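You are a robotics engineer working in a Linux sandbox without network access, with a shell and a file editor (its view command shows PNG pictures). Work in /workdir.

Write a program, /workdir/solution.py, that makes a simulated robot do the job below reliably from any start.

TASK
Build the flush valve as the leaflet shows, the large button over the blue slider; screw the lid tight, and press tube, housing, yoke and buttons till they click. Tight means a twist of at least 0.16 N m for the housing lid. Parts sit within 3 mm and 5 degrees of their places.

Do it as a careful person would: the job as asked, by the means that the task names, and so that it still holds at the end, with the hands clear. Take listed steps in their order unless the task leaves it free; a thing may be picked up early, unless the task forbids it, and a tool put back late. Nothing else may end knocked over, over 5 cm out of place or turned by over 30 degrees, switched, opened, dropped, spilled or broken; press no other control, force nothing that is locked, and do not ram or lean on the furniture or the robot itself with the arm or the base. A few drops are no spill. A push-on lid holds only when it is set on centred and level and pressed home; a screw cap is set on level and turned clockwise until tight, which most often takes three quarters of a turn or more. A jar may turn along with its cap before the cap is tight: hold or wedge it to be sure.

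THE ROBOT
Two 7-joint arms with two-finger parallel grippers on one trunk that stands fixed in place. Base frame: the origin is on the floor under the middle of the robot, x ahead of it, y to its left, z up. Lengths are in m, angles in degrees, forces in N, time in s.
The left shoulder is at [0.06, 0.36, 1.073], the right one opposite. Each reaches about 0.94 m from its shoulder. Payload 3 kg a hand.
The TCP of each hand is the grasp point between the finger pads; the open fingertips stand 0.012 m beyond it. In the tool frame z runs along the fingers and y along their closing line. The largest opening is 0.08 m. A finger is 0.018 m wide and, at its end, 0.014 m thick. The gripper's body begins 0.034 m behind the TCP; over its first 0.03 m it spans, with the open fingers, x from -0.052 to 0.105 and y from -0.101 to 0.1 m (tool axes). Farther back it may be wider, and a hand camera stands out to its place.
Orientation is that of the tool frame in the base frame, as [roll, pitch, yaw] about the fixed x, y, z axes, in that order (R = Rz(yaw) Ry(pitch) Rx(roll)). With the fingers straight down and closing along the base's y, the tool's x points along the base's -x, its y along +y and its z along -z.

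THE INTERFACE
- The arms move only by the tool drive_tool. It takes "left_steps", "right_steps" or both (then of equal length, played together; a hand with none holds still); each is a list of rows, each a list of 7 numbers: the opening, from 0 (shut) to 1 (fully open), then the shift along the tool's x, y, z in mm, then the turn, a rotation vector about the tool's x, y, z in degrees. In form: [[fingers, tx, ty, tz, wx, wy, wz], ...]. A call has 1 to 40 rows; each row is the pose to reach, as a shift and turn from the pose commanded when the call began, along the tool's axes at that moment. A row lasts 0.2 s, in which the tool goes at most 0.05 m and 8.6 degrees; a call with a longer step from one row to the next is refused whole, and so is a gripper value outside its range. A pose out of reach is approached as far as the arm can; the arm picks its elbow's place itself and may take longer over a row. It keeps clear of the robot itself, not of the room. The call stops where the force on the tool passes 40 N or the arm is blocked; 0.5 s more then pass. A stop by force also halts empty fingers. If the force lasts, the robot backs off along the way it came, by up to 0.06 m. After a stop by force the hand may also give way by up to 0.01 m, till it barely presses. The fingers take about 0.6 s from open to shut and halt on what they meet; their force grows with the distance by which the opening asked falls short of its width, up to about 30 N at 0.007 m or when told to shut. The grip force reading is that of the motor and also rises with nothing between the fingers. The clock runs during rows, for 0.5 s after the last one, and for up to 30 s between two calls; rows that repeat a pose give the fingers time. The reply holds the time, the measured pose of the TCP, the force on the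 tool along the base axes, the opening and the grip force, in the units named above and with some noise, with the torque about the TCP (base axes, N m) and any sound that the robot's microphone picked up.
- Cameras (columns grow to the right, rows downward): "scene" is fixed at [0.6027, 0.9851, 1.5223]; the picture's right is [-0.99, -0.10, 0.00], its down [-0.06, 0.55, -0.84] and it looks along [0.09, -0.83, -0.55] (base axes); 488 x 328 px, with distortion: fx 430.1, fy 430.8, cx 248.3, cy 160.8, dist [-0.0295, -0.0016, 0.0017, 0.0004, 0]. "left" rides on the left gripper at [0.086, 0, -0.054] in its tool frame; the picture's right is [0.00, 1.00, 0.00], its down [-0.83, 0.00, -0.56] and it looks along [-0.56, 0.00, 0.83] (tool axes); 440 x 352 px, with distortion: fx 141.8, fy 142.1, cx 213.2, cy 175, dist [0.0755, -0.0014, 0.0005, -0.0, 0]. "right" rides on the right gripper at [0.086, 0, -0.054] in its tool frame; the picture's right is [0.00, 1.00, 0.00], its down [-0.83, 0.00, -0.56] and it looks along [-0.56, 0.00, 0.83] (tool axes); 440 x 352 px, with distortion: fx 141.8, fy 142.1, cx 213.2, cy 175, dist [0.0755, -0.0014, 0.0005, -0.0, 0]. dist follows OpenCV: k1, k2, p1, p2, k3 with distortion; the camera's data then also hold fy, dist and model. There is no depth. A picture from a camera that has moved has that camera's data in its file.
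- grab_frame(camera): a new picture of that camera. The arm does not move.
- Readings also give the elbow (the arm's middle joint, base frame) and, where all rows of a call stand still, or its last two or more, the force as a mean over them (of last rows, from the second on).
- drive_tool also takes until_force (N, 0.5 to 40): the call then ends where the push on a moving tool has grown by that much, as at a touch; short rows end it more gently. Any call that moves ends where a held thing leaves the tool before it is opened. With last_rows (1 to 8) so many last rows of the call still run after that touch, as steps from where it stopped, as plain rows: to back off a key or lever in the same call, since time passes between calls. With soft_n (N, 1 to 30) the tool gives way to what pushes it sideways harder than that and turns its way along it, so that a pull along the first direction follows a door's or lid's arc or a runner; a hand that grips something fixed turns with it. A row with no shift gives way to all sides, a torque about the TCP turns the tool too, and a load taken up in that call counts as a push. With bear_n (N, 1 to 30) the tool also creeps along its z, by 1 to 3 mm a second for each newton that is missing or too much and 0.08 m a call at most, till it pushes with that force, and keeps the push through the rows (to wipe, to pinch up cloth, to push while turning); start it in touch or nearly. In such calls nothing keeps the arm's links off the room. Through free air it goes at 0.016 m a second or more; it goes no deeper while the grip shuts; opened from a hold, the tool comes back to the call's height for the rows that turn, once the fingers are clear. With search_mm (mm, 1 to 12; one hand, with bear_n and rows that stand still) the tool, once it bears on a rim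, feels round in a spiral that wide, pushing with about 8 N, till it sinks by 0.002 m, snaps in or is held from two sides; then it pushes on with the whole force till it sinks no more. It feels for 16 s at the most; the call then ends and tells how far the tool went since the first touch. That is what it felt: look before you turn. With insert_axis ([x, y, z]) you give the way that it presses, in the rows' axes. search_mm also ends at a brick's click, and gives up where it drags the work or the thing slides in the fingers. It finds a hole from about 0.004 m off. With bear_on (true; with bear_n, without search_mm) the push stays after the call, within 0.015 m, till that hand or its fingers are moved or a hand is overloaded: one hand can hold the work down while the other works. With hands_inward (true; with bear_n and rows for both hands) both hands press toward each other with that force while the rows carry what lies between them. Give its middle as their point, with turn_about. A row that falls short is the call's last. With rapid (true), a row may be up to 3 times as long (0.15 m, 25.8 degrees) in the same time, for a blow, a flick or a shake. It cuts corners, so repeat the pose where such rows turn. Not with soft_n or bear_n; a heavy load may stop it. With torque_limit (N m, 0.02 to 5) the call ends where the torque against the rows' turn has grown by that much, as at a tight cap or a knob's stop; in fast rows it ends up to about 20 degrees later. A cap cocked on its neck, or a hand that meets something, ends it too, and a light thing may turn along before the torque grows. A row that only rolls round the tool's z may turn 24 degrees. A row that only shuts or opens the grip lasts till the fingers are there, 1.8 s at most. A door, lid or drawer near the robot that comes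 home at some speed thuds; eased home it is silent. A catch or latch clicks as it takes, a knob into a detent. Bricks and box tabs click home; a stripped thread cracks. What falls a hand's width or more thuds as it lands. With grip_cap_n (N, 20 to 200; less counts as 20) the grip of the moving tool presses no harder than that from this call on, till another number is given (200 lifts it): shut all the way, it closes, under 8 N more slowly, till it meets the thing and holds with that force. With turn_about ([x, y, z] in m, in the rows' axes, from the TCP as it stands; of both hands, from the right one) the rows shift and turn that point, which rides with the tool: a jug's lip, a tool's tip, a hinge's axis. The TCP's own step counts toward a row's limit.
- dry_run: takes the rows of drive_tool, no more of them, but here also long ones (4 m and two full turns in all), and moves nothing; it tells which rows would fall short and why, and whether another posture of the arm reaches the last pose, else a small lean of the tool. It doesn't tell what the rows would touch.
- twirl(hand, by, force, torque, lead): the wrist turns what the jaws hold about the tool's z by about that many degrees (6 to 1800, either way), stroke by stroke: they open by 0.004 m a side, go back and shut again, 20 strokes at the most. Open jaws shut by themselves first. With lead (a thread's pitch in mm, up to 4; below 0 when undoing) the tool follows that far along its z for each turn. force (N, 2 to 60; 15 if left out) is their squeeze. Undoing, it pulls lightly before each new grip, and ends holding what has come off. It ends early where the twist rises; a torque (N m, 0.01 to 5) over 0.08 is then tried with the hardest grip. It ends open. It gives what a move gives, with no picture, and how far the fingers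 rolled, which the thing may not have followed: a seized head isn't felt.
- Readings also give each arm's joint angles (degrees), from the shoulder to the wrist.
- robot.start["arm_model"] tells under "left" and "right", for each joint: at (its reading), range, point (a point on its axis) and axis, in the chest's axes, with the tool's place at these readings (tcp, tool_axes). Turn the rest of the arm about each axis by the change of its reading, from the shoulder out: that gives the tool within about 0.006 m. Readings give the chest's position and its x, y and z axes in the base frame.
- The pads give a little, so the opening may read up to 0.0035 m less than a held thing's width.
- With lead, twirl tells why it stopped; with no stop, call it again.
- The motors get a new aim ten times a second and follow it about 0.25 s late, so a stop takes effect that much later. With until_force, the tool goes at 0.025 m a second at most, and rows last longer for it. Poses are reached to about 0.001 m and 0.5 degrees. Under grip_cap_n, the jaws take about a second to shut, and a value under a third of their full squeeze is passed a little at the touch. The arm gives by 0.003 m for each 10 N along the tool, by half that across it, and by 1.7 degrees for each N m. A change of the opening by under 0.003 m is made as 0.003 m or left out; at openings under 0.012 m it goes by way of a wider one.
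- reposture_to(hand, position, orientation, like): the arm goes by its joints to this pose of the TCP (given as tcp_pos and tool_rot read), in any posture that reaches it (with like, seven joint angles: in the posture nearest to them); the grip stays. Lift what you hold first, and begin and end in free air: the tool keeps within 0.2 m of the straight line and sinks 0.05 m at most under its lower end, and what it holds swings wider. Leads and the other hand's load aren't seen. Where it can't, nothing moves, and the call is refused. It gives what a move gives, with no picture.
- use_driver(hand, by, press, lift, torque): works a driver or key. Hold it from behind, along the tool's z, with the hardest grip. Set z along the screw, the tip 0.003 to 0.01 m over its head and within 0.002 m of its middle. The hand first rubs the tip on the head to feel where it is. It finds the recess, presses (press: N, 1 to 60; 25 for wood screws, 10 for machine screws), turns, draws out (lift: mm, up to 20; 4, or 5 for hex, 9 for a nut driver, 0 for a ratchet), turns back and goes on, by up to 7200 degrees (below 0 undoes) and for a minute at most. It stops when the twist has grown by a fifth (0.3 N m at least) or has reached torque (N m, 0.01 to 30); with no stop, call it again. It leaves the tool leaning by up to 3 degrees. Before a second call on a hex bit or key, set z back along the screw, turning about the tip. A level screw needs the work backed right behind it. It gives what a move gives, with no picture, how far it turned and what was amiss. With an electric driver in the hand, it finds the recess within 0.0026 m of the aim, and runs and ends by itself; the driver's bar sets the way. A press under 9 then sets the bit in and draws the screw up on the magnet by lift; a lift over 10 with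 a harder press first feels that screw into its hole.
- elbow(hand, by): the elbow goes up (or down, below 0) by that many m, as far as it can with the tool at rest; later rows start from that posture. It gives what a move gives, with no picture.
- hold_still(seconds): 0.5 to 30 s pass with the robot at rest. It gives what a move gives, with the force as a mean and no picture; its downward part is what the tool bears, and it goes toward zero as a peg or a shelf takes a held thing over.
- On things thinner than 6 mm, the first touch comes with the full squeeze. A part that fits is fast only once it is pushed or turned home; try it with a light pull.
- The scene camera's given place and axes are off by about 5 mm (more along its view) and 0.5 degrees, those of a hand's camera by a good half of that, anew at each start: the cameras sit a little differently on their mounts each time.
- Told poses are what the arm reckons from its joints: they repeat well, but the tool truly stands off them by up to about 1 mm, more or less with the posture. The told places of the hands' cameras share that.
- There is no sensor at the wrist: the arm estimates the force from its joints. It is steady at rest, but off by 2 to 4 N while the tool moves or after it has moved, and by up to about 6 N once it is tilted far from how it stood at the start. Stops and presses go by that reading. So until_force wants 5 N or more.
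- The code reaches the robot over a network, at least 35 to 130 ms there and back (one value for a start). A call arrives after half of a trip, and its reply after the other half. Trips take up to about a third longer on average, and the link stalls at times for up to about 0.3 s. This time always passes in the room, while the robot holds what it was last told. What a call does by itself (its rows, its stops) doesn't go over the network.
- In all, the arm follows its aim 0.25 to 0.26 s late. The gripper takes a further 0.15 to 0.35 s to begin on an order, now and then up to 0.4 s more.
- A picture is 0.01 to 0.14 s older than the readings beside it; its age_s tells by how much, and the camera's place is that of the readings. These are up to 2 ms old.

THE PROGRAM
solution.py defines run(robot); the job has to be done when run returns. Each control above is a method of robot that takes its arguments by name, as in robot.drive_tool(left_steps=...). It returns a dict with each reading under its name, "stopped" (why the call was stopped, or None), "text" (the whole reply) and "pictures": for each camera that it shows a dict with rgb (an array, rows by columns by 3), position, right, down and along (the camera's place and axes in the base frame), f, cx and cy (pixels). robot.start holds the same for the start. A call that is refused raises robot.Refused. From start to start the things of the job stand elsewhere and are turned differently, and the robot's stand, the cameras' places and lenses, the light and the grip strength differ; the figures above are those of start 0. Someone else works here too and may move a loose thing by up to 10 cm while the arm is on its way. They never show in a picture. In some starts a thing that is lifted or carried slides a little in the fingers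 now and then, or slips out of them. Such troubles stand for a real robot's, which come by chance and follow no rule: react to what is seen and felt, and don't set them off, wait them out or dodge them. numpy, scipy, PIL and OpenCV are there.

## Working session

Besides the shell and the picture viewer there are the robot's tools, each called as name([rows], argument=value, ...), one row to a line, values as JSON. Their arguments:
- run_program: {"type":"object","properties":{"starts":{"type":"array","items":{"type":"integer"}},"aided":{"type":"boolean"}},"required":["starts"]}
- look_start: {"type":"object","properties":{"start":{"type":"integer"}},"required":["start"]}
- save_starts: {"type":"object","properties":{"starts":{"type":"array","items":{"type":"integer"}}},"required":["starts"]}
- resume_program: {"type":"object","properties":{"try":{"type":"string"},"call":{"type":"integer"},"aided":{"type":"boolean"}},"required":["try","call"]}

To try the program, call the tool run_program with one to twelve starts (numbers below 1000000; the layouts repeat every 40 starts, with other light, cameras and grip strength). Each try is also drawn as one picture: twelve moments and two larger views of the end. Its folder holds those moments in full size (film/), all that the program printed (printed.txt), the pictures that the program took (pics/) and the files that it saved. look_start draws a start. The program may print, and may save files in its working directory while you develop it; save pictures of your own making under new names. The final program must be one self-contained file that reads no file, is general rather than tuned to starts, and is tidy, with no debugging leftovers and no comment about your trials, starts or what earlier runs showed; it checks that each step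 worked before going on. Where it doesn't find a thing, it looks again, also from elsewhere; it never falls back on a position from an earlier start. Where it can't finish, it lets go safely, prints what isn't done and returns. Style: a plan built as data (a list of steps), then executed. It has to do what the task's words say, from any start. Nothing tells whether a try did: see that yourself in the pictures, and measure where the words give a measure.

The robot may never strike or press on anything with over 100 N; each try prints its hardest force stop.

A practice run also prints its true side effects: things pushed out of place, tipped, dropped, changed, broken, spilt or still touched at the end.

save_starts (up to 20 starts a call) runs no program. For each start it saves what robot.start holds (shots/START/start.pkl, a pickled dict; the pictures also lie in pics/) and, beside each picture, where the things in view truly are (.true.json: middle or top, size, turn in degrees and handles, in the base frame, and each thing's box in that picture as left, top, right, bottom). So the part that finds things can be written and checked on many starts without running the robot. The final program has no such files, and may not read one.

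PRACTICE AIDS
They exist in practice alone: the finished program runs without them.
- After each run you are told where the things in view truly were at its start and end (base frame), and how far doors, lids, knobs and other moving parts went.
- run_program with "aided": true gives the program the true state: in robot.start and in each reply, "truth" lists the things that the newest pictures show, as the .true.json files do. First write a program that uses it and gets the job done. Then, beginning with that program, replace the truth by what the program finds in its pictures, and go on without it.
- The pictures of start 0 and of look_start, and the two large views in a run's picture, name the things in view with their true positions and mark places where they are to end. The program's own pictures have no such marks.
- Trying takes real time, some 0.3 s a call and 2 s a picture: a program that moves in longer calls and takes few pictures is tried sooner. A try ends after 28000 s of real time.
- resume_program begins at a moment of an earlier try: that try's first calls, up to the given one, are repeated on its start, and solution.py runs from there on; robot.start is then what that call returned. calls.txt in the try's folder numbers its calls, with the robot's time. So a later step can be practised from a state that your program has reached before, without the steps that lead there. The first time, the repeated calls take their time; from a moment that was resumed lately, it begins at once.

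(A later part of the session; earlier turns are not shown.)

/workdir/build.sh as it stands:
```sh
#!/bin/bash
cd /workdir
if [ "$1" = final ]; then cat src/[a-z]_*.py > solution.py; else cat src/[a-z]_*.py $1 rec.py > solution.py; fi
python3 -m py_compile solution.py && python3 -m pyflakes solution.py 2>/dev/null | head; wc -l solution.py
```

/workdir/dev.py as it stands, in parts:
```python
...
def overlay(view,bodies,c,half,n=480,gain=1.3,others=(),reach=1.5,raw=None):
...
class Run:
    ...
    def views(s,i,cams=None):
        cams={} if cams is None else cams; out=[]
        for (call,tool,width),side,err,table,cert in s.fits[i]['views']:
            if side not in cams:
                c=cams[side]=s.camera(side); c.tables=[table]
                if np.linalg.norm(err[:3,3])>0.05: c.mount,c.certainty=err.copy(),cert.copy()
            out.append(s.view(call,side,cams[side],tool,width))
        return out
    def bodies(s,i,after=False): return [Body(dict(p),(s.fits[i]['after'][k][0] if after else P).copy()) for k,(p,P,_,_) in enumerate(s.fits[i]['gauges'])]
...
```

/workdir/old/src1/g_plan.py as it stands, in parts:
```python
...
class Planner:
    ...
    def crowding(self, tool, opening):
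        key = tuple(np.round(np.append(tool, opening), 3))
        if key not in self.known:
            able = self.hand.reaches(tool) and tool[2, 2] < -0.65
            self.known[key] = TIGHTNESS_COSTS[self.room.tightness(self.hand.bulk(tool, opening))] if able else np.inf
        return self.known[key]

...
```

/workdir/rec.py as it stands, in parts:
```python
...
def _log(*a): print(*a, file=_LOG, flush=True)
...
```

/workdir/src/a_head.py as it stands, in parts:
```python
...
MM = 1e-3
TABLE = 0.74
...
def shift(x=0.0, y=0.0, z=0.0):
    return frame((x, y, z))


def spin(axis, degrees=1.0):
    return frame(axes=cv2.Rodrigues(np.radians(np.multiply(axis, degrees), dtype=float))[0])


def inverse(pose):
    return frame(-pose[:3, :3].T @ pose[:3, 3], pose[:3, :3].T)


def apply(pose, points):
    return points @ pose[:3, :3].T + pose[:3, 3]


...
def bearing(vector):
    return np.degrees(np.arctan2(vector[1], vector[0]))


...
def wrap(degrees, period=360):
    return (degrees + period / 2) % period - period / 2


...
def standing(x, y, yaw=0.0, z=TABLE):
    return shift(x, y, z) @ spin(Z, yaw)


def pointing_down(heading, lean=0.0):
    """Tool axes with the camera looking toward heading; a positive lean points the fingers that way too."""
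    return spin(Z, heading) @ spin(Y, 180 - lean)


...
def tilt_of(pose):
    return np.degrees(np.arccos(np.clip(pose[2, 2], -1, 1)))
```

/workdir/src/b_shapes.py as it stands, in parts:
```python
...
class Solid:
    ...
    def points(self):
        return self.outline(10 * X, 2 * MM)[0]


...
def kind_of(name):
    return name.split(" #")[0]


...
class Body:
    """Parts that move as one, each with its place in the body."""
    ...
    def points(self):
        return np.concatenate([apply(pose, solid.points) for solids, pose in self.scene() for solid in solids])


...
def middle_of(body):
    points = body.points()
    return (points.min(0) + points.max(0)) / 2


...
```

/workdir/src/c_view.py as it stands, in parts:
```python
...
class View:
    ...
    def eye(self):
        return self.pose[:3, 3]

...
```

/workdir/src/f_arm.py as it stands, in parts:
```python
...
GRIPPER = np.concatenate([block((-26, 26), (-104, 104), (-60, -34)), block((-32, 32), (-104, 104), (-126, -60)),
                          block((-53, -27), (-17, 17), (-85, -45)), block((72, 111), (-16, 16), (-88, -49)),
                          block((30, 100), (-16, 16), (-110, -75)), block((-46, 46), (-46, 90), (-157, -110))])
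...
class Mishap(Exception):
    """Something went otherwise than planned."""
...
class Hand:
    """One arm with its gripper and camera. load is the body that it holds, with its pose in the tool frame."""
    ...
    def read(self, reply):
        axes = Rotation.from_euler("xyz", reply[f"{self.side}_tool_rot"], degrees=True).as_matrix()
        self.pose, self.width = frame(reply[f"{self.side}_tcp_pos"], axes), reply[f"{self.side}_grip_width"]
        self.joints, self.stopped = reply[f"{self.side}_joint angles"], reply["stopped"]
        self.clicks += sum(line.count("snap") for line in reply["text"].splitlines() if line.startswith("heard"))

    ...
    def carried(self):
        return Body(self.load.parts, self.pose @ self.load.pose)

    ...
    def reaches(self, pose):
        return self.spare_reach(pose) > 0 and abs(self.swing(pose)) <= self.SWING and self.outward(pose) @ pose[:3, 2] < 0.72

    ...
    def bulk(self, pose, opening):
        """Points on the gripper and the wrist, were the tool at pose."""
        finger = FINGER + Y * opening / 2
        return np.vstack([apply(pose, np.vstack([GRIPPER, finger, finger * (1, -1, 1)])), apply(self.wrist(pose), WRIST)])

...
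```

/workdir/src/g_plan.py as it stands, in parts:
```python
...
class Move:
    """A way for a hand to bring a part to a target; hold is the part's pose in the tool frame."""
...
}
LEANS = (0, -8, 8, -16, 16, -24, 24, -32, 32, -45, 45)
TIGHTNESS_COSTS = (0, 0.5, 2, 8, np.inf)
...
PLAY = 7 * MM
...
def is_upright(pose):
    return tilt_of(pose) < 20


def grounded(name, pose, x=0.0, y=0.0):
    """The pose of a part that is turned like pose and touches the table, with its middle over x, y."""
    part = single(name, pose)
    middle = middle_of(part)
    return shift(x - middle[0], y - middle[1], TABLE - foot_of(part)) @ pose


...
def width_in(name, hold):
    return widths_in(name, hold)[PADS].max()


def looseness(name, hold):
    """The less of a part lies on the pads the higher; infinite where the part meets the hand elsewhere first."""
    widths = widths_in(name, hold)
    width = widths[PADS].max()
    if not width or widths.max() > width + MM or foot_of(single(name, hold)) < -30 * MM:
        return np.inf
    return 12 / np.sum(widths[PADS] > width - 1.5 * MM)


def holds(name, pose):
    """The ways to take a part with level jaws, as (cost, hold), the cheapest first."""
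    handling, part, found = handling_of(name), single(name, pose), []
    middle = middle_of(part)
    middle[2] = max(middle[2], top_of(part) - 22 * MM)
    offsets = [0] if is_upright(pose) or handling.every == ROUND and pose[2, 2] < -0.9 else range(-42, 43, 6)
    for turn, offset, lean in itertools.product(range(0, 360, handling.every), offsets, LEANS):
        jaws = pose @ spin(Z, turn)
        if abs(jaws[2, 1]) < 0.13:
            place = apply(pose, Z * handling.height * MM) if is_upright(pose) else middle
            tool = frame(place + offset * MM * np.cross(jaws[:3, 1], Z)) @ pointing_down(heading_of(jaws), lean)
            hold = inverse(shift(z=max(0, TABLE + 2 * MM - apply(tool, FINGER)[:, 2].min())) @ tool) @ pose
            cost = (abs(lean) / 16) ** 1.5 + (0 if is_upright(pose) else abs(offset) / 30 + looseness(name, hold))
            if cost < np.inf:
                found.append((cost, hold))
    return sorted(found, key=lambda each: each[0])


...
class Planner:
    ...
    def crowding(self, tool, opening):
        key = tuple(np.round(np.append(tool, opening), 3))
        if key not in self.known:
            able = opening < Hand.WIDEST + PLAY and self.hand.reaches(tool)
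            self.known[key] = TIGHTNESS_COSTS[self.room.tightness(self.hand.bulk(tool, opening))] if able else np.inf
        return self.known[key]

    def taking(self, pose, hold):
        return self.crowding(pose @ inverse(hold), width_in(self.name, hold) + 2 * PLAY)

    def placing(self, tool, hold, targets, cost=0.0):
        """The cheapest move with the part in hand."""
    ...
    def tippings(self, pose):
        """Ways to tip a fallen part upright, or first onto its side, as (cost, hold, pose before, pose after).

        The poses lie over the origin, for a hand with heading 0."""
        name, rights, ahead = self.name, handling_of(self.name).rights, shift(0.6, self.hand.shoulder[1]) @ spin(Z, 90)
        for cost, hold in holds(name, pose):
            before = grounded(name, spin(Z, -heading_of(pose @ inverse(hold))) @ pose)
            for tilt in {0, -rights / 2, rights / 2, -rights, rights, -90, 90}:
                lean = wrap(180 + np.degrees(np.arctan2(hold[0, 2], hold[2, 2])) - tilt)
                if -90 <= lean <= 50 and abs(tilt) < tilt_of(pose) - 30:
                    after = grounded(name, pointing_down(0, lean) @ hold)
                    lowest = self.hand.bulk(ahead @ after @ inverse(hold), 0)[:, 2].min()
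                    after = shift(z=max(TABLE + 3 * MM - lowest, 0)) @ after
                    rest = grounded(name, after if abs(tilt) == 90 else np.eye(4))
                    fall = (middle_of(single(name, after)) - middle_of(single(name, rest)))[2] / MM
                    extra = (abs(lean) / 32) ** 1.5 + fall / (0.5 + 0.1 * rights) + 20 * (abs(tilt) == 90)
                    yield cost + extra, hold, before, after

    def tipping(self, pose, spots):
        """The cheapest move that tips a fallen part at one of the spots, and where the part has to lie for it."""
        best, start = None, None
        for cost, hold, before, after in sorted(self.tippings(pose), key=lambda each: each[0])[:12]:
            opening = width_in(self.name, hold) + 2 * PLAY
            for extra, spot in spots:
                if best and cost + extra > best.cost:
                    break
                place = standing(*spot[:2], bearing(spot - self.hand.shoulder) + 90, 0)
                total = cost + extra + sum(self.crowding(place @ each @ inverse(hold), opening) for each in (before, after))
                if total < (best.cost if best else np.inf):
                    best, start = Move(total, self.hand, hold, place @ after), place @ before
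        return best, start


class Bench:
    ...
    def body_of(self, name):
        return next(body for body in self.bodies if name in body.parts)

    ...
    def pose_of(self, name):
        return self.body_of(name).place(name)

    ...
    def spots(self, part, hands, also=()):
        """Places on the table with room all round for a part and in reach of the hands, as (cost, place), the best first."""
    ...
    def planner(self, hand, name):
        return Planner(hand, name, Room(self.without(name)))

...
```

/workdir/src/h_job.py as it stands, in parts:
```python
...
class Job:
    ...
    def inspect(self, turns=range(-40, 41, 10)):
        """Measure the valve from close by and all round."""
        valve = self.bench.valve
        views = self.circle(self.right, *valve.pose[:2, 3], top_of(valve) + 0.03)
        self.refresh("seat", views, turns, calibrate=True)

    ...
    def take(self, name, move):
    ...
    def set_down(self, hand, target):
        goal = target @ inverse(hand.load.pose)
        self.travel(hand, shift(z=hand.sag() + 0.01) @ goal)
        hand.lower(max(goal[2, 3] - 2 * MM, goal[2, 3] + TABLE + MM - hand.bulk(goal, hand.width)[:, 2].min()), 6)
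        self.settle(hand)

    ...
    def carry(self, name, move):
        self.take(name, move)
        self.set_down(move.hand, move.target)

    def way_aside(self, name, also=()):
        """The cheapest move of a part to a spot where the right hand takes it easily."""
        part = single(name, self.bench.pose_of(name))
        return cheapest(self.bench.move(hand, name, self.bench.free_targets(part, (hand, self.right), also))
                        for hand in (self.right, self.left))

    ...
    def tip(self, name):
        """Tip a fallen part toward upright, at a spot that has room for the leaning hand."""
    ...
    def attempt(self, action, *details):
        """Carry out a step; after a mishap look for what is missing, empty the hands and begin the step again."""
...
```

```bash
cd /workdir && python3 - <<'EOF'
p='/workdir/src/b_shapes.py'; s=open(p).read()
s=s.replace('''    points = body.points()
    return (points.min(0) + points.max(0)) / 2
''','''    points = Body(body.parts, np.eye(4)).points()
    return apply(body.pose, (points.min(0) + points.max(0)) / 2)
''')
open(p,'w').write(s)
p='/workdir/src/g_plan.py'; s=open(p).read()
s=s.replace('''            if cost < np.inf:
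                found.append''','''            if cost < np.inf and apply(pose @ inverse(hold), GRIPPER)[:, 2].min() > TABLE + 2 * MM:
                found.append''')
s=s.replace('return 12 / np.sum','return 25 / np.sum')
s=s.replace('''        for cost, hold, before, after in sorted(self.tippings(pose), key=lambda each: each[0])[:12]:
''','''        distinct = {round(way[0], 2): way for way in self.tippings(pose)}
        for cost, hold, before, after in (distinct[key] for key in sorted(distinct)[:12]):
''')
open(p,'w').write(s)
EOF
python3 t10.py
```

```text
seal         (180, 0) cost 33.0 loose 6.2 w47.9 lean 24->-66 tilt 90 foot 9 tcp z 17,33 tcp in part [ 0.011  0.    -1.623] at [ 0.551 -0.191] 0.4s
seal         (127, 0) cost 11.8 loose 5.0 w48.0 lean 24->-43 tilt 60 foot 0 tcp z 18,20 tcp in part [ 0.011 -2.272  1.699] at [ 0.554 -0.181] 0.4s
tube         (93, 0) cost 7.3 loose 1.8 w23.5 lean 16->-77 tilt 0 foot 0 tcp z 16,60 tcp in part [-0.     2.291 59.896] at [ 0.579 -0.228] 0.5s
tube         (180, 0) cost 36.8 loose 6.2 w32.0 lean 45->-45 tilt 90 foot 2 tcp z 74,18 tcp in part [-0. -0. 22.] at [ 0.539 -0.19 ] 0.4s
float        (90, 0) cost 7.4 loose 1.3 w43.4 lean 8->-62 tilt 20 foot 0 tcp z 22,29 tcp in part [ 0.   0.  22.5] at [ 0.558 -0.292] 0.4s
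housing      (90, 0) cost 7.5 loose 1.5 w57.8 lean 8->-82 tilt 0 foot 0 tcp z 36,63 tcp in part [ 0.    6.9  62.65] at [ 0.582 -0.223] 0.5s
housing      (90, -20) cost 7.6 loose 1.5 w57.8 lean 8->-82 tilt 0 foot 0 tcp z 36,63 tcp in part [-2.354  6.467 62.582] at [ 0.582 -0.223] 0.5s
housing      (90, 20) cost 7.6 loose 1.5 w57.8 lean 8->-82 tilt 0 foot 0 tcp z 36,63 tcp in part [ 2.354  6.467 62.582] at [ 0.582 -0.223] 0.5s
housing      (180, 0) cost 26.6 loose 0.9 w57.8 lean 16->-74 tilt 90 foot -0 tcp z 67,52 tcp in part [ 0. -0. 22.] at [ 0.576 -0.208] 0.4s
lid          (90, 0) cost 6.3 loose 1.6 w58.5 lean 8->-52 tilt 30 foot 0 tcp z 36,25 tcp in part [0.009 7.25  7.4  ] at [ 0.559 -0.284] 0.3s
lid          (180, 0) cost 28.0 loose 2.1 w58.5 lean 24->-66 tilt 90 foot 4 tcp z 17,33 tcp in part [ 0.009  0.    -1.823] at [ 0.556 -0.176] 0.3s
post #1      (90, 0) cost 10.6 loose 5.0 w7.7 lean 8->-82 tilt 0 foot -0 tcp z 15,64 tcp in part [-0.    11.286 63.9  ] at [ 0.568 -0.234] 0.3s
blue slider  (90, 0) cost 6.0 loose 0.8 w19.5 lean 16->-54 tilt 20 foot -0 tcp z 16,22 tcp in part [ 0.     3.116 17.8  ] at [ 0.605 -0.244] 0.3s
blue slider  (90, 90) cost 5.9 loose 1.1 w25.8 lean 16->-54 tilt 20 foot 0 tcp z 16,22 tcp in part [ 6.266 -0.    17.8  ] at [ 0.607 -0.241] 0.3s
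yoke 0 NONE 118 214
yoke 1 NONE 118 214
yoke         (180, 0) cost 27.5 loose 2.5 w36.0 lean 8->-82 tilt 90 foot 0 tcp z 15,50 tcp in part [ 0.    -0.     9.664] at [ 0.597 -0.497] 0.9s
large button (90, 0) cost 6.4 loose 1.0 w31.2 lean 16->-49 tilt 25 foot 0 tcp z 16,20 tcp in part [ 0.     1.916 14.95 ] at [ 0.548 -0.186] 0.4s
large button (90, 90) cost 6.6 loose 1.0 w28.2 lean 16->-49 tilt 25 foot -0 tcp z 16,20 tcp in part [ 0.416 -0.    14.95 ] at [ 0.547 -0.187] 0.3s
large button (180, 0) cost 28.7 loose 2.8 w28.2 lean 24->-66 tilt 90 foot -0 tcp z 17,34 tcp in part [-18.     -0.      1.277] at [ 0.549 -0.193] 0.5s
small button (90, 0) cost 6.4 loose 1.0 w20.0 lean 16->-49 tilt 25 foot 0 tcp z 16,20 tcp in part [ 0.     1.916 14.95 ] at [ 0.559 -0.186] 0.3s
small button (90, 90) cost 6.3 loose 1.5 w28.2 lean 16->-49 tilt 25 foot -0 tcp z 16,20 tcp in part [ 6.016  0.    14.95 ] at [ 0.561 -0.182] 0.3s
small button (180, 0) cost 29.7 loose 1.7 w20.0 lean 24->-66 tilt 90 foot 7 tcp z 17,33 tcp in part [ -0.    -12.      1.277] at [ 0.545 -0.193] 0.4s
```

```bash
cd /workdir && python3 - <<'EOF'
p='/workdir/src/g_plan.py'; s=open(p).read()
s=s.replace('-24, 24, -32, 32, -45, 45)','-24, 24, -30, 30, -45, 45)')
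s=s.replace('if -90 <= lean <= 50 and','if -91 < lean < 50 and')
s=s.replace('''            if cost < np.inf and apply(pose @ inverse(hold), GRIPPER)[:, 2].min() > TABLE + 2 * MM:
''','''            clear = apply(pose @ inverse(hold), GRIPPER)[:, 2].min() > TABLE + 2 * MM
            if cost < np.inf and clear and 0 < width_in(name, hold) < Hand.WIDEST - PLAY:
''')
s=s.replace('''            able = opening < Hand.WIDEST + PLAY and self.hand.reaches(tool)
''','''            able = self.hand.reaches(tool)
''')
open(p,'w').write(s)
EOF
python3 t10.py | grep -E "seal|lid|yoke|post|button.*180"
```

```text
seal         (180, 0) cost 22.5 loose 6.2 w48.0 lean 30->-90 tilt 60 foot 37 tcp z 17,57 tcp in part [ 0.011 -0.    -1.892] at [ 0.551 -0.177] 0.4s
seal         (127, 0) cost 11.8 loose 5.0 w48.0 lean 24->-43 tilt 60 foot 0 tcp z 18,20 tcp in part [ 0.011 -2.272  1.699] at [ 0.554 -0.181] 0.4s
lid          (90, 0) cost 6.3 loose 1.6 w58.5 lean 8->-52 tilt 30 foot 0 tcp z 36,25 tcp in part [0.009 7.25  7.4  ] at [ 0.559 -0.284] 0.3s
lid          (180, 0) cost 18.9 loose 2.3 w58.5 lean 30->-90 tilt 60 foot 33 tcp z 17,57 tcp in part [ 0.009  0.    -2.092] at [ 0.556 -0.103] 0.4s
post #1      (90, 0) cost 10.6 loose 5.0 w7.7 lean 8->-82 tilt 0 foot -0 tcp z 15,64 tcp in part [-0.    11.286 63.9  ] at [ 0.568 -0.234] 0.3s
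blue slider  (90, 0) cost 6.0 loose 0.8 w19.5 lean 16->-54 tilt 20 foot -0 tcp z 16,22 tcp in part [ 0.     3.116 17.8  ] at [ 0.605 -0.244] 0.3s
blue slider  (90, 90) cost 5.9 loose 1.1 w25.8 lean 16->-54 tilt 20 foot 0 tcp z 16,22 tcp in part [ 6.266 -0.    17.8  ] at [ 0.607 -0.241] 0.3s
yoke         (63, 0) cost 5.9 loose 2.8 w63.2 lean -8->-41 tilt 30 foot 0 tcp z 15,26 tcp in part [ 0.    -8.172 28.438] at [ 0.581 -0.41 ] 0.4s
yoke         (63, 180) cost 5.9 loose 2.8 w63.2 lean -8->-41 tilt 30 foot 0 tcp z 15,26 tcp in part [-0.     8.172 28.438] at [ 0.581 -0.41 ] 0.5s
yoke         (180, 0) cost 18.0 loose 4.2 w36.0 lean 30->-90 tilt 60 foot 0 tcp z 17,58 tcp in part [-12.      0.      7.908] at [ 0.584 -0.49 ] 1.0s
large button (180, 0) cost 27.6 loose 1.6 w28.2 lean 30->-60 tilt 90 foot -0 tcp z 17,28 tcp in part [-12.      0.      1.008] at [ 0.549 -0.192] 0.6s
small button (180, 0) cost 28.0 loose 1.8 w20.0 lean 30->-60 tilt 90 foot 0 tcp z 17,26 tcp in part [ -0.    -12.      1.008] at [ 0.545 -0.192] 0.5s
```

```bash
cd /workdir && cat > exp/tip.py <<'EOF'


def _stand(self, name):
    for _ in range(5):
        if is_upright(self.bench.pose_of(name)): return
        self.tip(name)
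    raise Mishap("still lying")
Job.stand = _stand

def run(robot):
    job = Job(robot); job.attempt("survey"); hand = job.right
    seed = int(robot.start["pictures"]["scene"]["rgb"].sum()) % 1000; rng = np.random.default_rng(seed)
    cases = [("seal", -90), ("tube", -60), ("float", -60), ("housing", -60), ("lid", -90), ("post #1", -60), ("blue slider", -60), ("yoke", -90), ("large button", -90), ("small button", -60)]
    def truth(name, xy):
        key = "slider" if "slider" in name else kind_of(name)
        t = min(_TRUTH.get(key, []), key=lambda t: np.linalg.norm(np.array(t["centre"][:2]) - xy), default=None)
        return t and (t["centre"], t["tilt"])
    for name, lean in [cases[k] for k in rng.permutation(len(cases))[:6]]:
        try:
            _log("=====", name)
            for _ in range(2):
                P = job.bench.pose_of(name); pl = job.bench.planner(hand, name)
                hs = [(pl.taking(P, h), h) for c, h in holds(name, P) if abs(wrap(180 + np.degrees(np.arctan2(h[0, 2], h[2, 2]))) - 30) < 1]
                c, hold = min(hs, key=lambda e: e[0], default=(np.inf, None))
                if c < 3: break
                job.carry(name, job.way_aside(name))
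            else: print(name, "no grip"); continue
            job.take(name, Move(0, hand, hold, P))
            after = grounded(name, pointing_down(0, lean) @ hold)
            low = hand.bulk(shift(0.6, -0.36) @ spin(Z, 90) @ after @ inverse(hold), 0)[:, 2].min()
            after = shift(z=max(TABLE + 3 * MM - low, 0)) @ after
            ts = [(e, standing(*s[:2], bearing(s - hand.shoulder) + 90, 0) @ after) for e, s in job.bench.spots(hand.carried(), [hand])[:200]]
            mv = job.bench.planner(hand, name).placing(hand.pose, hold, ts)
            job.set_down(hand, mv.target)
            body = job.bench.body_of(name); body.pose = standing(*middle_of(body)[:2])
            job.attempt("relocate", name)
            a = (round(tilt_of(job.bench.pose_of(name))), truth(name, middle_of(job.bench.body_of(name))[:2]))
            ok = job.attempt("stand", name)
            print(name, a, "->", ok, round(tilt_of(job.bench.pose_of(name))), truth(name, middle_of(job.bench.body_of(name))[:2]))
        except Mishap as e:
            print(name, e); job.attempt("unload")
    job.attempt("finish")
EOF
./build.sh exp/tip.py
```

```text
1611 solution.py
```

run_program(starts=[0,1,2], aided=true)

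```text
start 0: the program ran to its end; ended at 1984 s after 1119 calls; force stops 0; side effects: none; picture: runs/024_start0/film.png
truly, at the start (base frame, m): valve seat middle [0.743, -0.057, 0.761], turned -54.0 degrees; valve seal middle [0.625, -0.062, 0.748], turned -127.0 degrees; ring float middle [0.646, 0.159, 0.757], turned -105.0 degrees; guide post middle [0.794, -0.278, 0.788], turned -108.0 degrees; level slider middle [0.595, -0.227, 0.752], turned -128.0 degrees; guide post middle [0.778, -0.329, 0.788], turned -108.0 degrees; level slider middle [0.653, -0.292, 0.752], turned -91.0 degrees; lift tube middle [0.813, -0.219, 0.804], turned -108.0 degrees; valve housing middle [0.742, 0.144, 0.785], turned -115.0 degrees; housing lid middle [0.792, 0.253, 0.748], turned -102.0 degrees; button yoke middle [0.653, -0.469, 0.752], turned -60.0 degrees; large push button middle [0.628, -0.152, 0.749], turned -97.0 degrees; small push button middle [0.707, -0.205, 0.749], turned -74.0 degrees; post stand middle [0.795, -0.274, 0.754], turned -108.0 degrees
truly, at the end (base frame, m): valve seat middle [0.743, -0.057, 0.761], turned -54.0 degrees; valve seal middle [0.625, -0.062, 0.748], turned -127.0 degrees; ring float middle [0.649, 0.163, 0.757], turned -108.0 degrees; guide post middle [0.606, 0.115, 0.744], turned 131.0 degrees; level slider middle [0.576, -0.275, 0.752], turned 10.0 degrees; guide post middle [0.778, -0.329, 0.788], turned -108.0 degrees; level slider middle [0.653, -0.292, 0.752], turned -91.0 degrees; lift tube middle [0.813, -0.219, 0.804], turned -108.0 degrees; valve housing middle [0.742, 0.144, 0.785], turned -115.0 degrees; housing lid middle [0.576, 0.084, 0.753], turned -34.0 degrees; button yoke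 middle [0.653, -0.469, 0.752], turned -60.0 degrees; large push button middle [0.628, -0.152, 0.749], turned -97.0 degrees; small push button middle [0.548, -0.201, 0.754], turned 19.0 degrees; post stand middle [0.795, -0.274, 0.754], turned -108.0 degrees
blue slider (90, ([0.577, -0.276, 0.753], 90)) -> True 0 ([0.576, -0.275, 0.752], 180)
stand: the post #1 was not found
stand: the post #1 was not found
stand: the post #1 was not found
stand: the post #1 was not found
stand: the post #1 was not found
stand: the post #1 was not found
stand: the post #1 was not found
stand: the post #1 was not found
stand: the post #1 was not found
stand: the post #1 was not found
post #1 (90, ([0.581, -0.202, 0.744], 90)) -> False 90 ([0.778, -0.329, 0.788], 0)
yoke the yoke has moved
large button the large button has moved
stand: the small button has moved
stand: the small button has moved
stand: the small button has moved
stand: the small button has moved
stand: the small button has moved
stand: the small button has moved
stand: the small button has moved
stand: the small button has moved
stand: the small button has moved
stand: the small button has moved
small button (90, ([0.548, -0.201, 0.754], 90)) -> False 90 ([0.548, -0.201, 0.754], 90)
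stand: the lid is not where it was
stand: the lid was not found
stand: the lid was not found
stand: the lid was not found
stand: the lid was not found
stand: the lid was not found
stand: the lid was not found
stand: the lid was not found
stand: the lid was not found
stand: the lid was not found
lid (180, ([0.548, 0.128, 0.748], 180)) -> False 0 ([0.576, 0.084, 0.753], 169)

start 1: the program ran to its end; ended at 1522 s after 780 calls; force stops 0; side effects: none; picture: runs/024_start1/film.png
truly, at the start (base frame, m): valve seat middle [0.738, -0.079, 0.761], turned -62.0 degrees; valve seal middle [0.563, 0.0, 0.748], turned -96.0 degrees; ring float middle [0.66, 0.199, 0.757], turned -116.0 degrees; guide post middle [0.861, -0.338, 0.788], turned -77.0 degrees; level slider middle [0.627, -0.188, 0.752], turned -86.0 degrees; guide post middle [0.873, -0.391, 0.788], turned -77.0 degrees; level slider middle [0.628, -0.325, 0.752], turned -100.0 degrees; lift tube middle [0.847, -0.278, 0.804], turned -77.0 degrees; valve housing middle [0.725, 0.058, 0.785], turned -81.0 degrees; housing lid middle [0.773, 0.263, 0.748], turned -123.0 degrees; button yoke middle [0.743, -0.435, 0.752], turned -74.0 degrees; large push button middle [0.687, -0.217, 0.749], turned -80.0 degrees; small push button middle [0.805, -0.197, 0.749], turned -101.0 degrees; post stand middle [0.86, -0.334, 0.754], turned -77.0 degrees
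truly, at the end (base frame, m): valve seat middle [0.738, -0.079, 0.761], turned -62.0 degrees; valve seal middle [0.538, 0.017, 0.748], turned 110.0 degrees; ring float middle [0.573, 0.13, 0.757], turned -153.0 degrees; guide post middle [0.57, -0.41, 0.78], turned -5.0 degrees; level slider middle [0.627, -0.188, 0.752], turned -86.0 degrees; guide post middle [0.873, -0.391, 0.788], turned -77.0 degrees; level slider middle [0.628, -0.325, 0.752], turned -100.0 degrees; lift tube middle [0.638, -0.11, 0.754], turned 12.0 degrees; valve housing middle [0.725, 0.058, 0.785], turned -81.0 degrees; housing lid middle [0.586, -0.252, 0.748], turned 90.0 degrees; button yoke middle [0.743, -0.435, 0.752], turned -74.0 degrees; large push button middle [0.687, -0.217, 0.749], turned -80.0 degrees; small push button middle [0.805, -0.197, 0.749], turned -101.0 degrees; post stand middle [0.86, -0.334, 0.754], turned -77.0 degrees
seal (180, ([0.555, 0.001, 0.748], 180)) -> True 0 ([0.538, 0.017, 0.748], 0)
post #1 (90, ([0.566, -0.351, 0.744], 90)) -> True 0 ([0.57, -0.41, 0.78], 180)
relocate: the tube was not found
relocate: the tube was not found
relocate: the tube was not found
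relocate: the tube was not found
relocate: the tube was not found
relocate: the tube was not found
relocate: the tube was not found
relocate: the tube was not found
relocate: the tube was not found
relocate: the tube was not found
tube (0, ([0.637, -0.111, 0.754], 93)) -> True 0 ([0.637, -0.111, 0.754], 93)
float (90, ([0.597, 0.144, 0.762], 90)) -> True 0 ([0.573, 0.13, 0.757], 0)
lid (180, ([0.557, -0.267, 0.748], 180)) -> True 0 ([0.586, -0.252, 0.748], 0)
yoke the yoke has moved

start 2: the program ran to its end; ended at 1351 s after 712 calls; force stops 0; side effects: valve housing is still touched; picture: runs/024_start2/film.png
truly, at the start (base frame, m): valve seat middle [0.687, -0.066, 0.761], turned -89.0 degrees; valve seal middle [0.606, 0.05, 0.748], turned -57.0 degrees; ring float middle [0.69, 0.191, 0.757], turned -74.0 degrees; guide post middle [0.788, -0.308, 0.788], turned -102.0 degrees; level slider middle [0.694, -0.166, 0.752], turned -70.0 degrees; guide post middle [0.776, -0.36, 0.788], turned -102.0 degrees; level slider middle [0.609, -0.202, 0.752], turned -71.0 degrees; lift tube middle [0.801, -0.247, 0.804], turned -102.0 degrees; valve housing middle [0.688, 0.056, 0.785], turned -89.0 degrees; housing lid middle [0.808, 0.183, 0.748], turned -110.0 degrees; button yoke middle [0.598, -0.432, 0.752], turned -87.0 degrees; large push button middle [0.772, -0.112, 0.749], turned -67.0 degrees; small push button middle [0.644, -0.325, 0.749], turned -87.0 degrees; post stand middle [0.789, -0.304, 0.754], turned -102.0 degrees
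truly, at the end (base frame, m): valve seat middle [0.687, -0.066, 0.761], turned -89.0 degrees; valve seal middle [0.606, -0.061, 0.748], turned 145.0 degrees; ring float middle [0.69, 0.191, 0.757], turned -74.0 degrees; guide post middle [0.571, 0.101, 0.78], turned 42.0 degrees; level slider middle [0.694, -0.166, 0.752], turned -70.0 degrees; guide post middle [0.776, -0.36, 0.788], turned -102.0 degrees; level slider middle [0.609, -0.202, 0.752], turned -71.0 degrees; lift tube middle [0.549, -0.245, 0.754], turned 10.0 degrees; valve housing middle [0.688, 0.056, 0.815], turned -89.0 degrees; housing lid middle [0.562, 0.224, 0.748], turned 116.0 degrees; button yoke middle [0.598, -0.432, 0.752], turned -87.0 degrees; large push button middle [0.772, -0.112, 0.749], turned -67.0 degrees; small push button middle [0.644, -0.325, 0.749], turned -87.0 degrees; valve leaflet middle [1.004, -0.039, 0.873], turned -83.0 degrees; post stand middle [0.789, -0.304, 0.754], turned -102.0 degrees
stand: the seal has slipped out of the fingers
seal (180, ([0.541, -0.011, 0.748], 180)) -> True 0 ([0.606, -0.061, 0.748], 0)
relocate: the tube was not found
relocate: the tube was not found
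relocate: the tube was not found
relocate: the tube was not found
relocate: the tube was not found
relocate: the tube was not found
relocate: the tube was not found
relocate: the tube was not found
relocate: the tube was not found
relocate: the tube was not found
tube (0, ([0.549, -0.245, 0.754], 93)) -> True 0 ([0.549, -0.245, 0.754], 93)
post #1 (90, ([0.551, -0.11, 0.744], 90)) -> True 0 ([0.571, 0.101, 0.78], 180)
lid (180, ([0.555, -0.127, 0.748], 180)) -> True 0 ([0.562, 0.224, 0.748], 0)
yoke the yoke has moved
Traceback (most recent call last):
  File "solution.py", line 1609, in run
    try: _run(_Robot(robot))
         ~~~~^^^^^^^^^^^^^^^
  File "solution.py", line 1509, in run
    job.set_down(hand, mv.target)
                       ^^^^^^^^^
AttributeError: 'NoneType' object has no attribute 'target'
```

```bash
cd /workdir && grep -v "^   #" runs/024_start0/trace.txt | cut -c1-230 | awk '/===== post/,/===== yoke/' | head -40; echo; grep -v "^   #" runs/024_start0/trace.txt | cut -c1-230 | awk '/===== small/,/===== lid/' | head -34
```

```text
===== post #1
TAKE post #1 right cost 0.0 lean 30 cpu27
  fit43 v94x1 stand..post #2 at[0.7768, -0.3283, 0.748] -107.8 t0 moved[-0.3, 0.6, 0.0][0.0, 0.0, 0.0] sc0.69 err[-1.2, 0.7, -0.1] yaw0 tilt0 
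  fit44 v96x1 stand..post #2 at[0.7771, -0.328, 0.748] -107.7 t0 moved[0.3, 0.4, 0.0][0.0, 0.0, 0.0] sc0.71 err[-0.9, 1.0, -0.1] yaw0 tilt0 
  fit45 v100x1 post #1 at[0.7936, -0.2765, 0.748] -108.0 t0 moved[0.0, 0.0, 0.0][0.0, 0.0, 0.0] sc0.00 err[-0.5, 1.5, -0.1] yaw-0 tilt0 
SET_DOWN   cpu27
SETTLE  cpu27
RELOCATE post #1 cpu27
SEEK    cpu27
!!TRUTH #108 post is 36 mm off, at [0.581, -0.202, 0.744] yaw -156.0 tilt 90
  fit49 v114x4 post #1 at[0.758, -0.267, 0.7438] -16.6 t90 moved[1.2, -0.7, 0.0][-0.0, -4.6, -0.0] sc0.37 err[-31.5, 23.8, -44.2] yaw91 tilt0 best3 of[11, 11, 37, 37, 8]
SEEK  cpu28
  fit54 v141x12 post #1 at[0.5924, -0.2397, 0.7438] -162.6 t90 moved[0.1, 3.3, 0.0][-0.0, 5.4, 0.0] sc0.86 err[-0.5, 0.3, -0.1] yaw-7 tilt90 best3 of[3, 3, 85, 85, 18]
SEEK    cpu33
  fit59 v149x4 post #1 at[0.592, -0.2397, 0.7438] -162.7 t90 moved[3.2, 3.0, 0.0][-0.0, 5.3, 0.0] sc0.87 err[-0.9, 0.4, -0.1] yaw-7 tilt90 best3 of[10, 10, 87, 87, 0]
TIP post #1 cpu34
TAKE post #1 right cost 10.8 lean 8 cpu34
  fit61 v154x1 post #1 at[0.5925, -0.2404, 0.7438] -162.4 t90 moved[0.5, -0.7, 0.0][0.0, 0.2, 0.0] sc0.89 err[-0.6, -0.4, -0.1] yaw-6 tilt90 
  fit62 v156x1 post #1 at[0.5926, -0.2406, 0.7438] -162.4 t90 moved[0.1, -0.2, 0.0][0.0, -0.0, -0.0] sc0.64 err[-0.4, -0.5, -0.1] yaw-6 tilt90 
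  fit63 v160x1 post #1 at[0.5924, -0.2406, 0.7437] -162.5 t90 moved[0.0, 0.1, -0.2][0.1, 0.0, -0.0] sc0.70 err[-0.6, -0.5, -0.4] yaw163 tilt90 
SET_DOWN   cpu34
SETTLE  cpu35
RELOCATE post #1 cpu35
SEEK    cpu35
!!TRUTH #168 post is 53 mm off, at [0.595, 0.057, 0.744] yaw -49.0 tilt 90
  fit67 v174x4 post #1 at[0.6206, 0.0272, 0.7438] -138.9 t90 moved[2.3, 3.1, 0.0][0.0, 5.1, 0.0] sc0.94 err[-0.6, 0.3, -0.1] yaw-90 tilt90 best3 of[25, 25, 93, 93, 1]
SEEK    cpu36
  fit72 v182x4 post #1 at[0.6203, 0.0273, 0.7438] -138.8 t90 moved[2.5, 2.3, 0.0][-0.0, 5.2, 0.0] sc0.91 err[-1.0, 0.3, -0.1] yaw-90 tilt90 best3 of[4, 4, 90, 90, 1]
TIP post #1 cpu37
TAKE post #1 right cost 10.0 lean 8 cpu37
  fit74 v187x1 post #1 at[0.6208, 0.027, 0.7438] -139.0 t90 moved[0.5, -0.3, 0.0][0.0, -0.2, -0.0] sc0.95 err[-0.4, 0.1, -0.1] yaw-90 tilt90 
  fit75 v189x1 post #1 at[0.6208, 0.0268, 0.7438] -138.8 t90 moved[0.1, -0.2, 0.0][0.0, 0.2, 0.0] sc0.89 err[-0.5, -0.2, -0.1] yaw-90 tilt90 
  fit76 v193x1 post #1 at[0.621, 0.027, 0.7435] -138.6 t89 moved[0.0, 0.1, -0.3][-0.5, 0.0, -0.0] sc0.85 err[-0.4, -0.0, -0.1] yaw-1 tilt90 
SET_DOWN   cpu37
SETTLE  cpu37
RELOCATE post #1 cpu37
SEEK    cpu37
  fit77 v208x4 post #1 at[0.7155, -0.0257, 0.74] -0.3 t0 moved[5.3, -2.2, 0.0][0.0, 0.0, -0.3] sc0.30 err[144.5, -110.7, -0.1] yaw-131 tilt180 best0 of[30, 30, 8, 5, 26]
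SEEK  cpu38
  fit84 v235x12 post #1 at[0.9277, -0.1703, 0.7438] 169.6 t90 moved[0.0, 2.8, 0.0][-0.0, 1.6, 0.0] sc0.44 err[156.9, 198.0, -44.2] yaw-82 tilt0 best2 of[5, 5, 43, 43, 11]

===== small button
TAKE small button right cost 0.0 lean 30 cpu86
  fit198 v595x1 small button at[0.7065, -0.2033, 0.74] -73.2 t0 moved[0.1, 0.8, 0.0][0.0, 0.0, 1.2] sc0.87 err[-0.5, 1.7, -0.0] yaw1 tilt0 best0 of[87, 45]
  fit200 v595x1 small button at[0.7065, -0.2033, 0.74] -73.1 t0 moved[-0.0, -0.0, 0.0][0.0, 0.0, 0.0] sc0.87 err[-0.5, 1.7, -0.0] yaw1 tilt0 
  fit201 v597x1 small button at[0.7069, -0.2034, 0.74] -73.3 t0 moved[0.4, -0.0, 0.0][0.0, 0.0, -0.1] sc0.89 err[-0.1, 1.6, -0.0] yaw1 tilt0 best0 of[89, 61]
  fit203 v597x1 small button at[0.7069, -0.2034, 0.74] -73.2 t0 moved[-0.0, 0.0, 0.0][0.0, 0.0, 0.0] sc0.89 err[-0.1, 1.6, -0.0] yaw1 tilt0 
  fit204 v601x1 small button at[0.7068, -0.2034, 0.7402] -73.4 t0 moved[-0.1, -0.0, 0.2][-0.1, 0.0, 0.0] sc0.52 err[-0.2, 1.6, 0.2] yaw1 tilt0 
SET_DOWN   cpu86
SETTLE  cpu86
RELOCATE small button cpu86
SEEK    cpu86
  fit212 v615x4 small button at[0.5489, -0.2009, 0.7579] -72.3 t180 moved[1.8, 0.6, 0.0][0.0, 0.0, -11.7] sc0.52 err[0.9, 0.1, -5.0] yaw-91 tilt90 best7 of[34, 34, 42, 47, 25, 31, 51, 51, 4]
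SEEK    cpu89
  fit215 v623x4 small button at[0.5497, -0.2091, 0.7541] -162.2 t90 moved[0.9, 0.6, 0.0][0.0, 5.8, 0.0] sc0.46 err[-1.0, 0.4, 0.1] yaw179 tilt90 best1 of[33, 45, 17, 16, 22, 22, 4]
TIP small button cpu90
TAKE small button right cost 1.2 lean 0 cpu91
  fit222 v626x1 small button at[0.5555, -0.1985, 0.7541] -72.4 t90 moved[-0.1, -0.7, 0.0][-0.0, -0.2, -0.0] sc0.55 err[-1.1, -0.2, 0.1] yaw-91 tilt90 best1 of[22, 55]
  fit223 v626x1 small button at[0.5554, -0.1985, 0.7541] -72.6 t90 moved[-0.0, -0.0, 0.0][0.0, -0.2, -0.0] sc0.55 err[-1.1, -0.2, 0.1] yaw-92 tilt90 
!!MISHAP the small button has moved
TIP small button cpu91
TAKE small button right cost 6.1 lean 16 cpu91
  fit225 v628x1 small button at[0.5452, -0.1921, 0.7541] 18.3 t90 moved[1.0, 0.6, 0.0][-0.0, 0.9, 0.0] sc0.71 err[0.0, 0.4, 0.1] yaw-1 tilt90 best1 of[17, 70]
  fit226 v628x1 small button at[0.5456, -0.192, 0.7541] 18.6 t90 moved[0.3, 0.1, 0.0][0.0, 0.3, 0.0] sc0.70 err[0.4, 0.6, 0.1] yaw-0 tilt90 
!!MISHAP the small button has moved
TIP small button cpu92
TAKE small button right cost 6.1 lean 16 cpu92
  fit228 v630x1 small button at[0.5385, -0.2048, 0.7541] 108.9 t90 moved[-1.5, -1.6, 0.0][0.0, 0.3, 0.0] sc0.62 err[-1.1, -0.9, 0.1] yaw90 tilt90 best1 of[17, 62]
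  fit229 v630x1 small button at[0.5385, -0.205, 0.7541] 109.1 t90 moved[0.0, -0.2, 0.0][0.0, 0.2, 0.0] sc0.64 err[-1.0, -1.1, 0.1] yaw90 tilt90 
!!MISHAP the small button has moved
TIP small button cpu92
TAKE small button right cost 6.2 lean 16 cpu92
  fit231 v632x1 small button at[0.5504, -0.2095, 0.7541] -162.0 t90 moved[0.5, 1.0, 0.0][-0.0, -1.1, -0.0] sc0.68 err[-0.3, 0.0, 0.1] yaw179 tilt90 best1 of[22, 67]
  fit232 v632x1 small button at[0.5508, -0.2094, 0.7541] -162.3 t90 moved[0.4, 0.1, 0.0][0.0, -0.3, -0.0] sc0.66 err[0.1, 0.2, 0.1] yaw179 tilt90 
!!MISHAP the small button has moved
```

```bash
cd /workdir && grep -v "^   #" runs/024_start1/trace.txt | cut -c1-230 | awk '/===== tube/,/===== float/' | head -20;  grep -v "^   #" runs/024_start0/trace.txt | cut -c1-230 | awk '/===== lid/,/FINISH/' | head -44
```

```text
===== tube
TAKE tube right cost 0.0 lean 30 cpu38
  fit80 v218x1 stand..post #2 at[0.873, -0.3907, 0.748] -77.2 t0 moved[-0.4, -0.6, 0.0][0.0, 0.0, 0.0] sc0.64 err[-0.0, 0.3, -0.1] yaw-0 tilt0 
  fit81 v220x1 stand..post #2 at[0.8735, -0.3903, 0.748] -77.0 t0 moved[0.3, 0.4, 0.0][0.0, 0.0, 0.2] sc0.61 err[0.5, 0.7, -0.1] yaw0 tilt0 
  fit82 v224x1 tube at[0.8476, -0.2784, 0.7555] -76.9 t1 moved[0.7, -0.9, -0.5][0.2, -0.5, 0.0] sc0.77 err[0.3, -0.0, -0.5] yaw0 tilt0 
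SET_DOWN   cpu39
SETTLE  cpu39
RELOCATE tube cpu39
SEEK    cpu39
!!TRUTH #233 tube is 34 mm off, at [0.637, -0.111, 0.754] yaw 15.0 tilt 93
  fit83 v239x4 tube at[0.6525, -0.1405, 0.74] 0.0 t0 moved[-1.2, -0.2, 0.0][0.0, 0.0, 0.0] sc0.28 err[15.5, -29.5, 34.0] yaw-15 tilt93 best0 of[28, 11, 9, 4, 8]
SEEK  cpu41
  fit90 v266x12 tube at[0.6664, -0.1504, 0.7569] -155.6 t93 moved[-3.1, 1.4, 0.0][0.0, 0.4, -0.0] sc0.31 err[9.6, 4.3, 0.4] yaw-171 tilt93 best2 of[17, 27, 30, 9, 12]
!!MISHAP the tube was not found
RELOCATE tube cpu50
SEEK    cpu50
  fit94 v274x4 tube at[0.6573, -0.155, 0.7569] -162.8 t93 moved[-0.4, 4.2, 0.0][-0.0, 5.2, -0.3] sc0.33 err[6.1, 1.8, 0.4] yaw-178 tilt93 best1 of[26, 32, 25, 7, 9]
SEEK  cpu52
  fit99 v304x12 tube at[0.6678, -0.1512, 0.7569] -155.4 t93 moved[-1.7, 2.6, 0.0][-0.0, 0.6, -0.0] sc0.29 err[10.9, 3.4, 0.4] yaw-170 tilt93 best1 of[22, 28, 25, 9, 13]
!!MISHAP the tube was not found
===== lid
TAKE lid left cost 3.8 lean 0 cpu97
  fit251 v649x1 lid at[0.7927, 0.2522, 0.74] -90.0 t0 moved[0.7, 0.5, 0.0][0.0, 0.0, 0.0] sc0.83 err[0.7, -0.8, -0.6] yaw12 tilt0 
  fit252 v651x1 lid at[0.7926, 0.2527, 0.74] -90.0 t0 moved[-0.1, 0.5, 0.0][0.0, 0.0, 0.0] sc0.57 err[0.6, -0.3, -0.6] yaw12 tilt0 
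  fit253 v655x1 lid at[0.793, 0.2527, 0.7393] -90.0 t0 moved[0.1, 0.0, -0.7][0.0, 0.1, -0.0] sc0.72 err[-0.0, -0.3, -1.3] yaw12 tilt0 
SET_DOWN   cpu97
SETTLE  cpu97
TAKE lid right cost 0.0 lean 30 cpu97
  fit254 v664x1 lid at[0.5745, 0.2215, 0.74] -89.9 t0 moved[0.6, 0.9, 0.0][0.0, 0.0, 0.0] sc0.83 err[0.5, 0.5, -0.6] yaw12 tilt0 
  fit255 v666x1 lid at[0.5754, 0.2217, 0.74] -89.9 t0 moved[0.9, 0.2, 0.0][0.0, 0.0, 0.0] sc0.83 err[1.4, 0.7, -0.6] yaw12 tilt0 
  fit256 v670x1 lid at[0.5745, 0.222, 0.7411] -90.0 t0 moved[-0.8, 0.5, 1.1][0.3, -0.2, -0.0] sc0.70 err[-0.5, 0.0, 0.5] yaw12 tilt0 
SET_DOWN   cpu98
SETTLE  cpu98
RELOCATE lid cpu98
SEEK    cpu98
!!TRUTH #678 post is 413 mm off, at [0.606, 0.115, 0.744] yaw 131.0 tilt 90
!!TRUTH #678 lid is 18 mm off, at [0.548, 0.128, 0.748] yaw 30.0 tilt 180
  fit260 v684x4 lid at[0.547, 0.1282, 0.7548] 0.0 t180 moved[-0.7, 0.3, 0.0][0.0, 0.0, 0.0] sc0.81 err[-1.0, 0.2, -0.6] yaw-30 tilt180 best3 of[70, 24, 26, 80, 3]
SEEK    cpu100
  fit265 v692x4 lid at[0.547, 0.1285, 0.7548] 0.0 t180 moved[0.0, 0.3, 0.0][0.0, 0.0, 0.0] sc0.76 err[-1.0, 0.5, -0.6] yaw-30 tilt180 best3 of[43, 11, 14, 75, 5]
TIP lid cpu101
TAKE lid right cost 1.4 lean 0 cpu102
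  fit267 v695x1 lid at[0.5467, 0.1283, 0.7548] 0.0 t180 moved[-0.3, -0.2, 0.0][0.0, 0.0, 0.0] sc0.87 err[-1.3, 0.3, -0.6] yaw-30 tilt180 
  fit268 v697x1 lid at[0.5464, 0.1284, 0.7548] 0.0 t180 moved[-0.3, 0.1, 0.0][0.0, 0.0, 0.0] sc0.73 err[-1.6, 0.4, -0.6] yaw-30 tilt180 
  fit269 v701x1 lid at[0.5461, 0.1281, 0.7546] 0.0 t180 moved[-0.2, -0.0, -0.2][0.1, -0.3, 0.0] sc0.60 err[-1.9, 0.2, -0.8] yaw-30 tilt180 
SET_DOWN   cpu102
SETTLE  cpu102
TAKE lid right cost 19.1 lean 30 cpu102
  fit270 v709x1 lid at[0.5709, 0.0876, 0.7549] -64.3 t180 moved[-3.3, 2.3, 0.0][0.0, 0.0, 0.0] sc0.45 err[-5.1, 3.6, -5.5] yaw-30 tilt169 
!!TRUTH #711 lid is 8 mm off, at [0.576, 0.084, 0.753] yaw -34.0 tilt 169
  fit271 v711x1 lid at[0.5685, 0.089, 0.7549] -64.3 t180 moved[-2.4, 1.3, 0.0][0.0, 0.0, 0.0] sc0.34 err[-7.5, 5.0, -5.5] yaw-30 tilt169 
!!MISHAP the lid is not where it was
RELOCATE lid cpu102
SEEK    cpu102
  fit272 v719x4 lid at[0.5737, 0.0839, 0.74] 0.0 t0 moved[-1.2, 0.2, 0.0][0.0, 0.0, 0.0] sc0.66 err[-2.3, -0.1, -5.6] yaw34 tilt169 best0 of[66, 27, 27, 58, 10]
SEEK    cpu104
  fit280 v727x4 lid at[0.5749, 0.0835, 0.7548] 0.0 t180 moved[-0.8, -0.4, 0.0][0.0, 0.0, 0.0] sc0.31 err[-1.1, -0.5, -5.6] yaw34 tilt169 best3 of[29, 14, 12, 31, 10]
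SEEK  cpu105
  fit285 v756x12 lid at[0.5746, 0.0844, 0.7548] 0.0 t180 moved[-1.4, 0.4, 0.0][0.0, 0.0, 0.0] sc0.42 err[-1.4, 0.4, -5.6] yaw34 tilt169 best3 of[39, 20, 23, 41, 14]
!!MISHAP the lid was not found
RELOCATE lid cpu113
SEEK    cpu113
  fit287 v764x4 lid at[0.5741, 0.0838, 0.74] 0.0 t0 moved[-1.5, -0.1, 0.0][0.0, 0.0, 0.0] sc0.66 err[-1.9, -0.2, -5.6] yaw34 tilt169 best0 of[65, 26, 26, 60, 11]
SEEK    cpu114
```

```bash
cd /workdir && cat > t11.py <<'EOF'
from dev import *
r=Run('024_start0'); ims=[]
for i in (224,225,227,228):
    v=r.views(i)[0]; b=r.bodies(i,True); b0=r.bodies(i)
    ims.append(overlay(v,b0,middle_of(b0[0]),0.03,n=300)); print(i,r.fits[i]['after'][0][1])
r=Run('024_start1'); i=90
for v in r.views(94)[:4]:
    b=r.bodies(94,True)
    ims.append(overlay(v,b,np.array([0.637,-0.111,0.754]),0.08,n=300))
import inspect; print(inspect.signature(tile))
Image.fromarray(np.vstack([np.hstack([np.array(x) for x in ims[:4]]),np.hstack([np.array(x) for x in ims[4:]])])).save('tmp/a.png')
EOF
python3 t11.py
```

```text
224 0.1794636658813931
225 0.7086262019306864
227 0.17753697678930477
228 0.6229243454977812
(ims, out, cols=3, labels=None)
```

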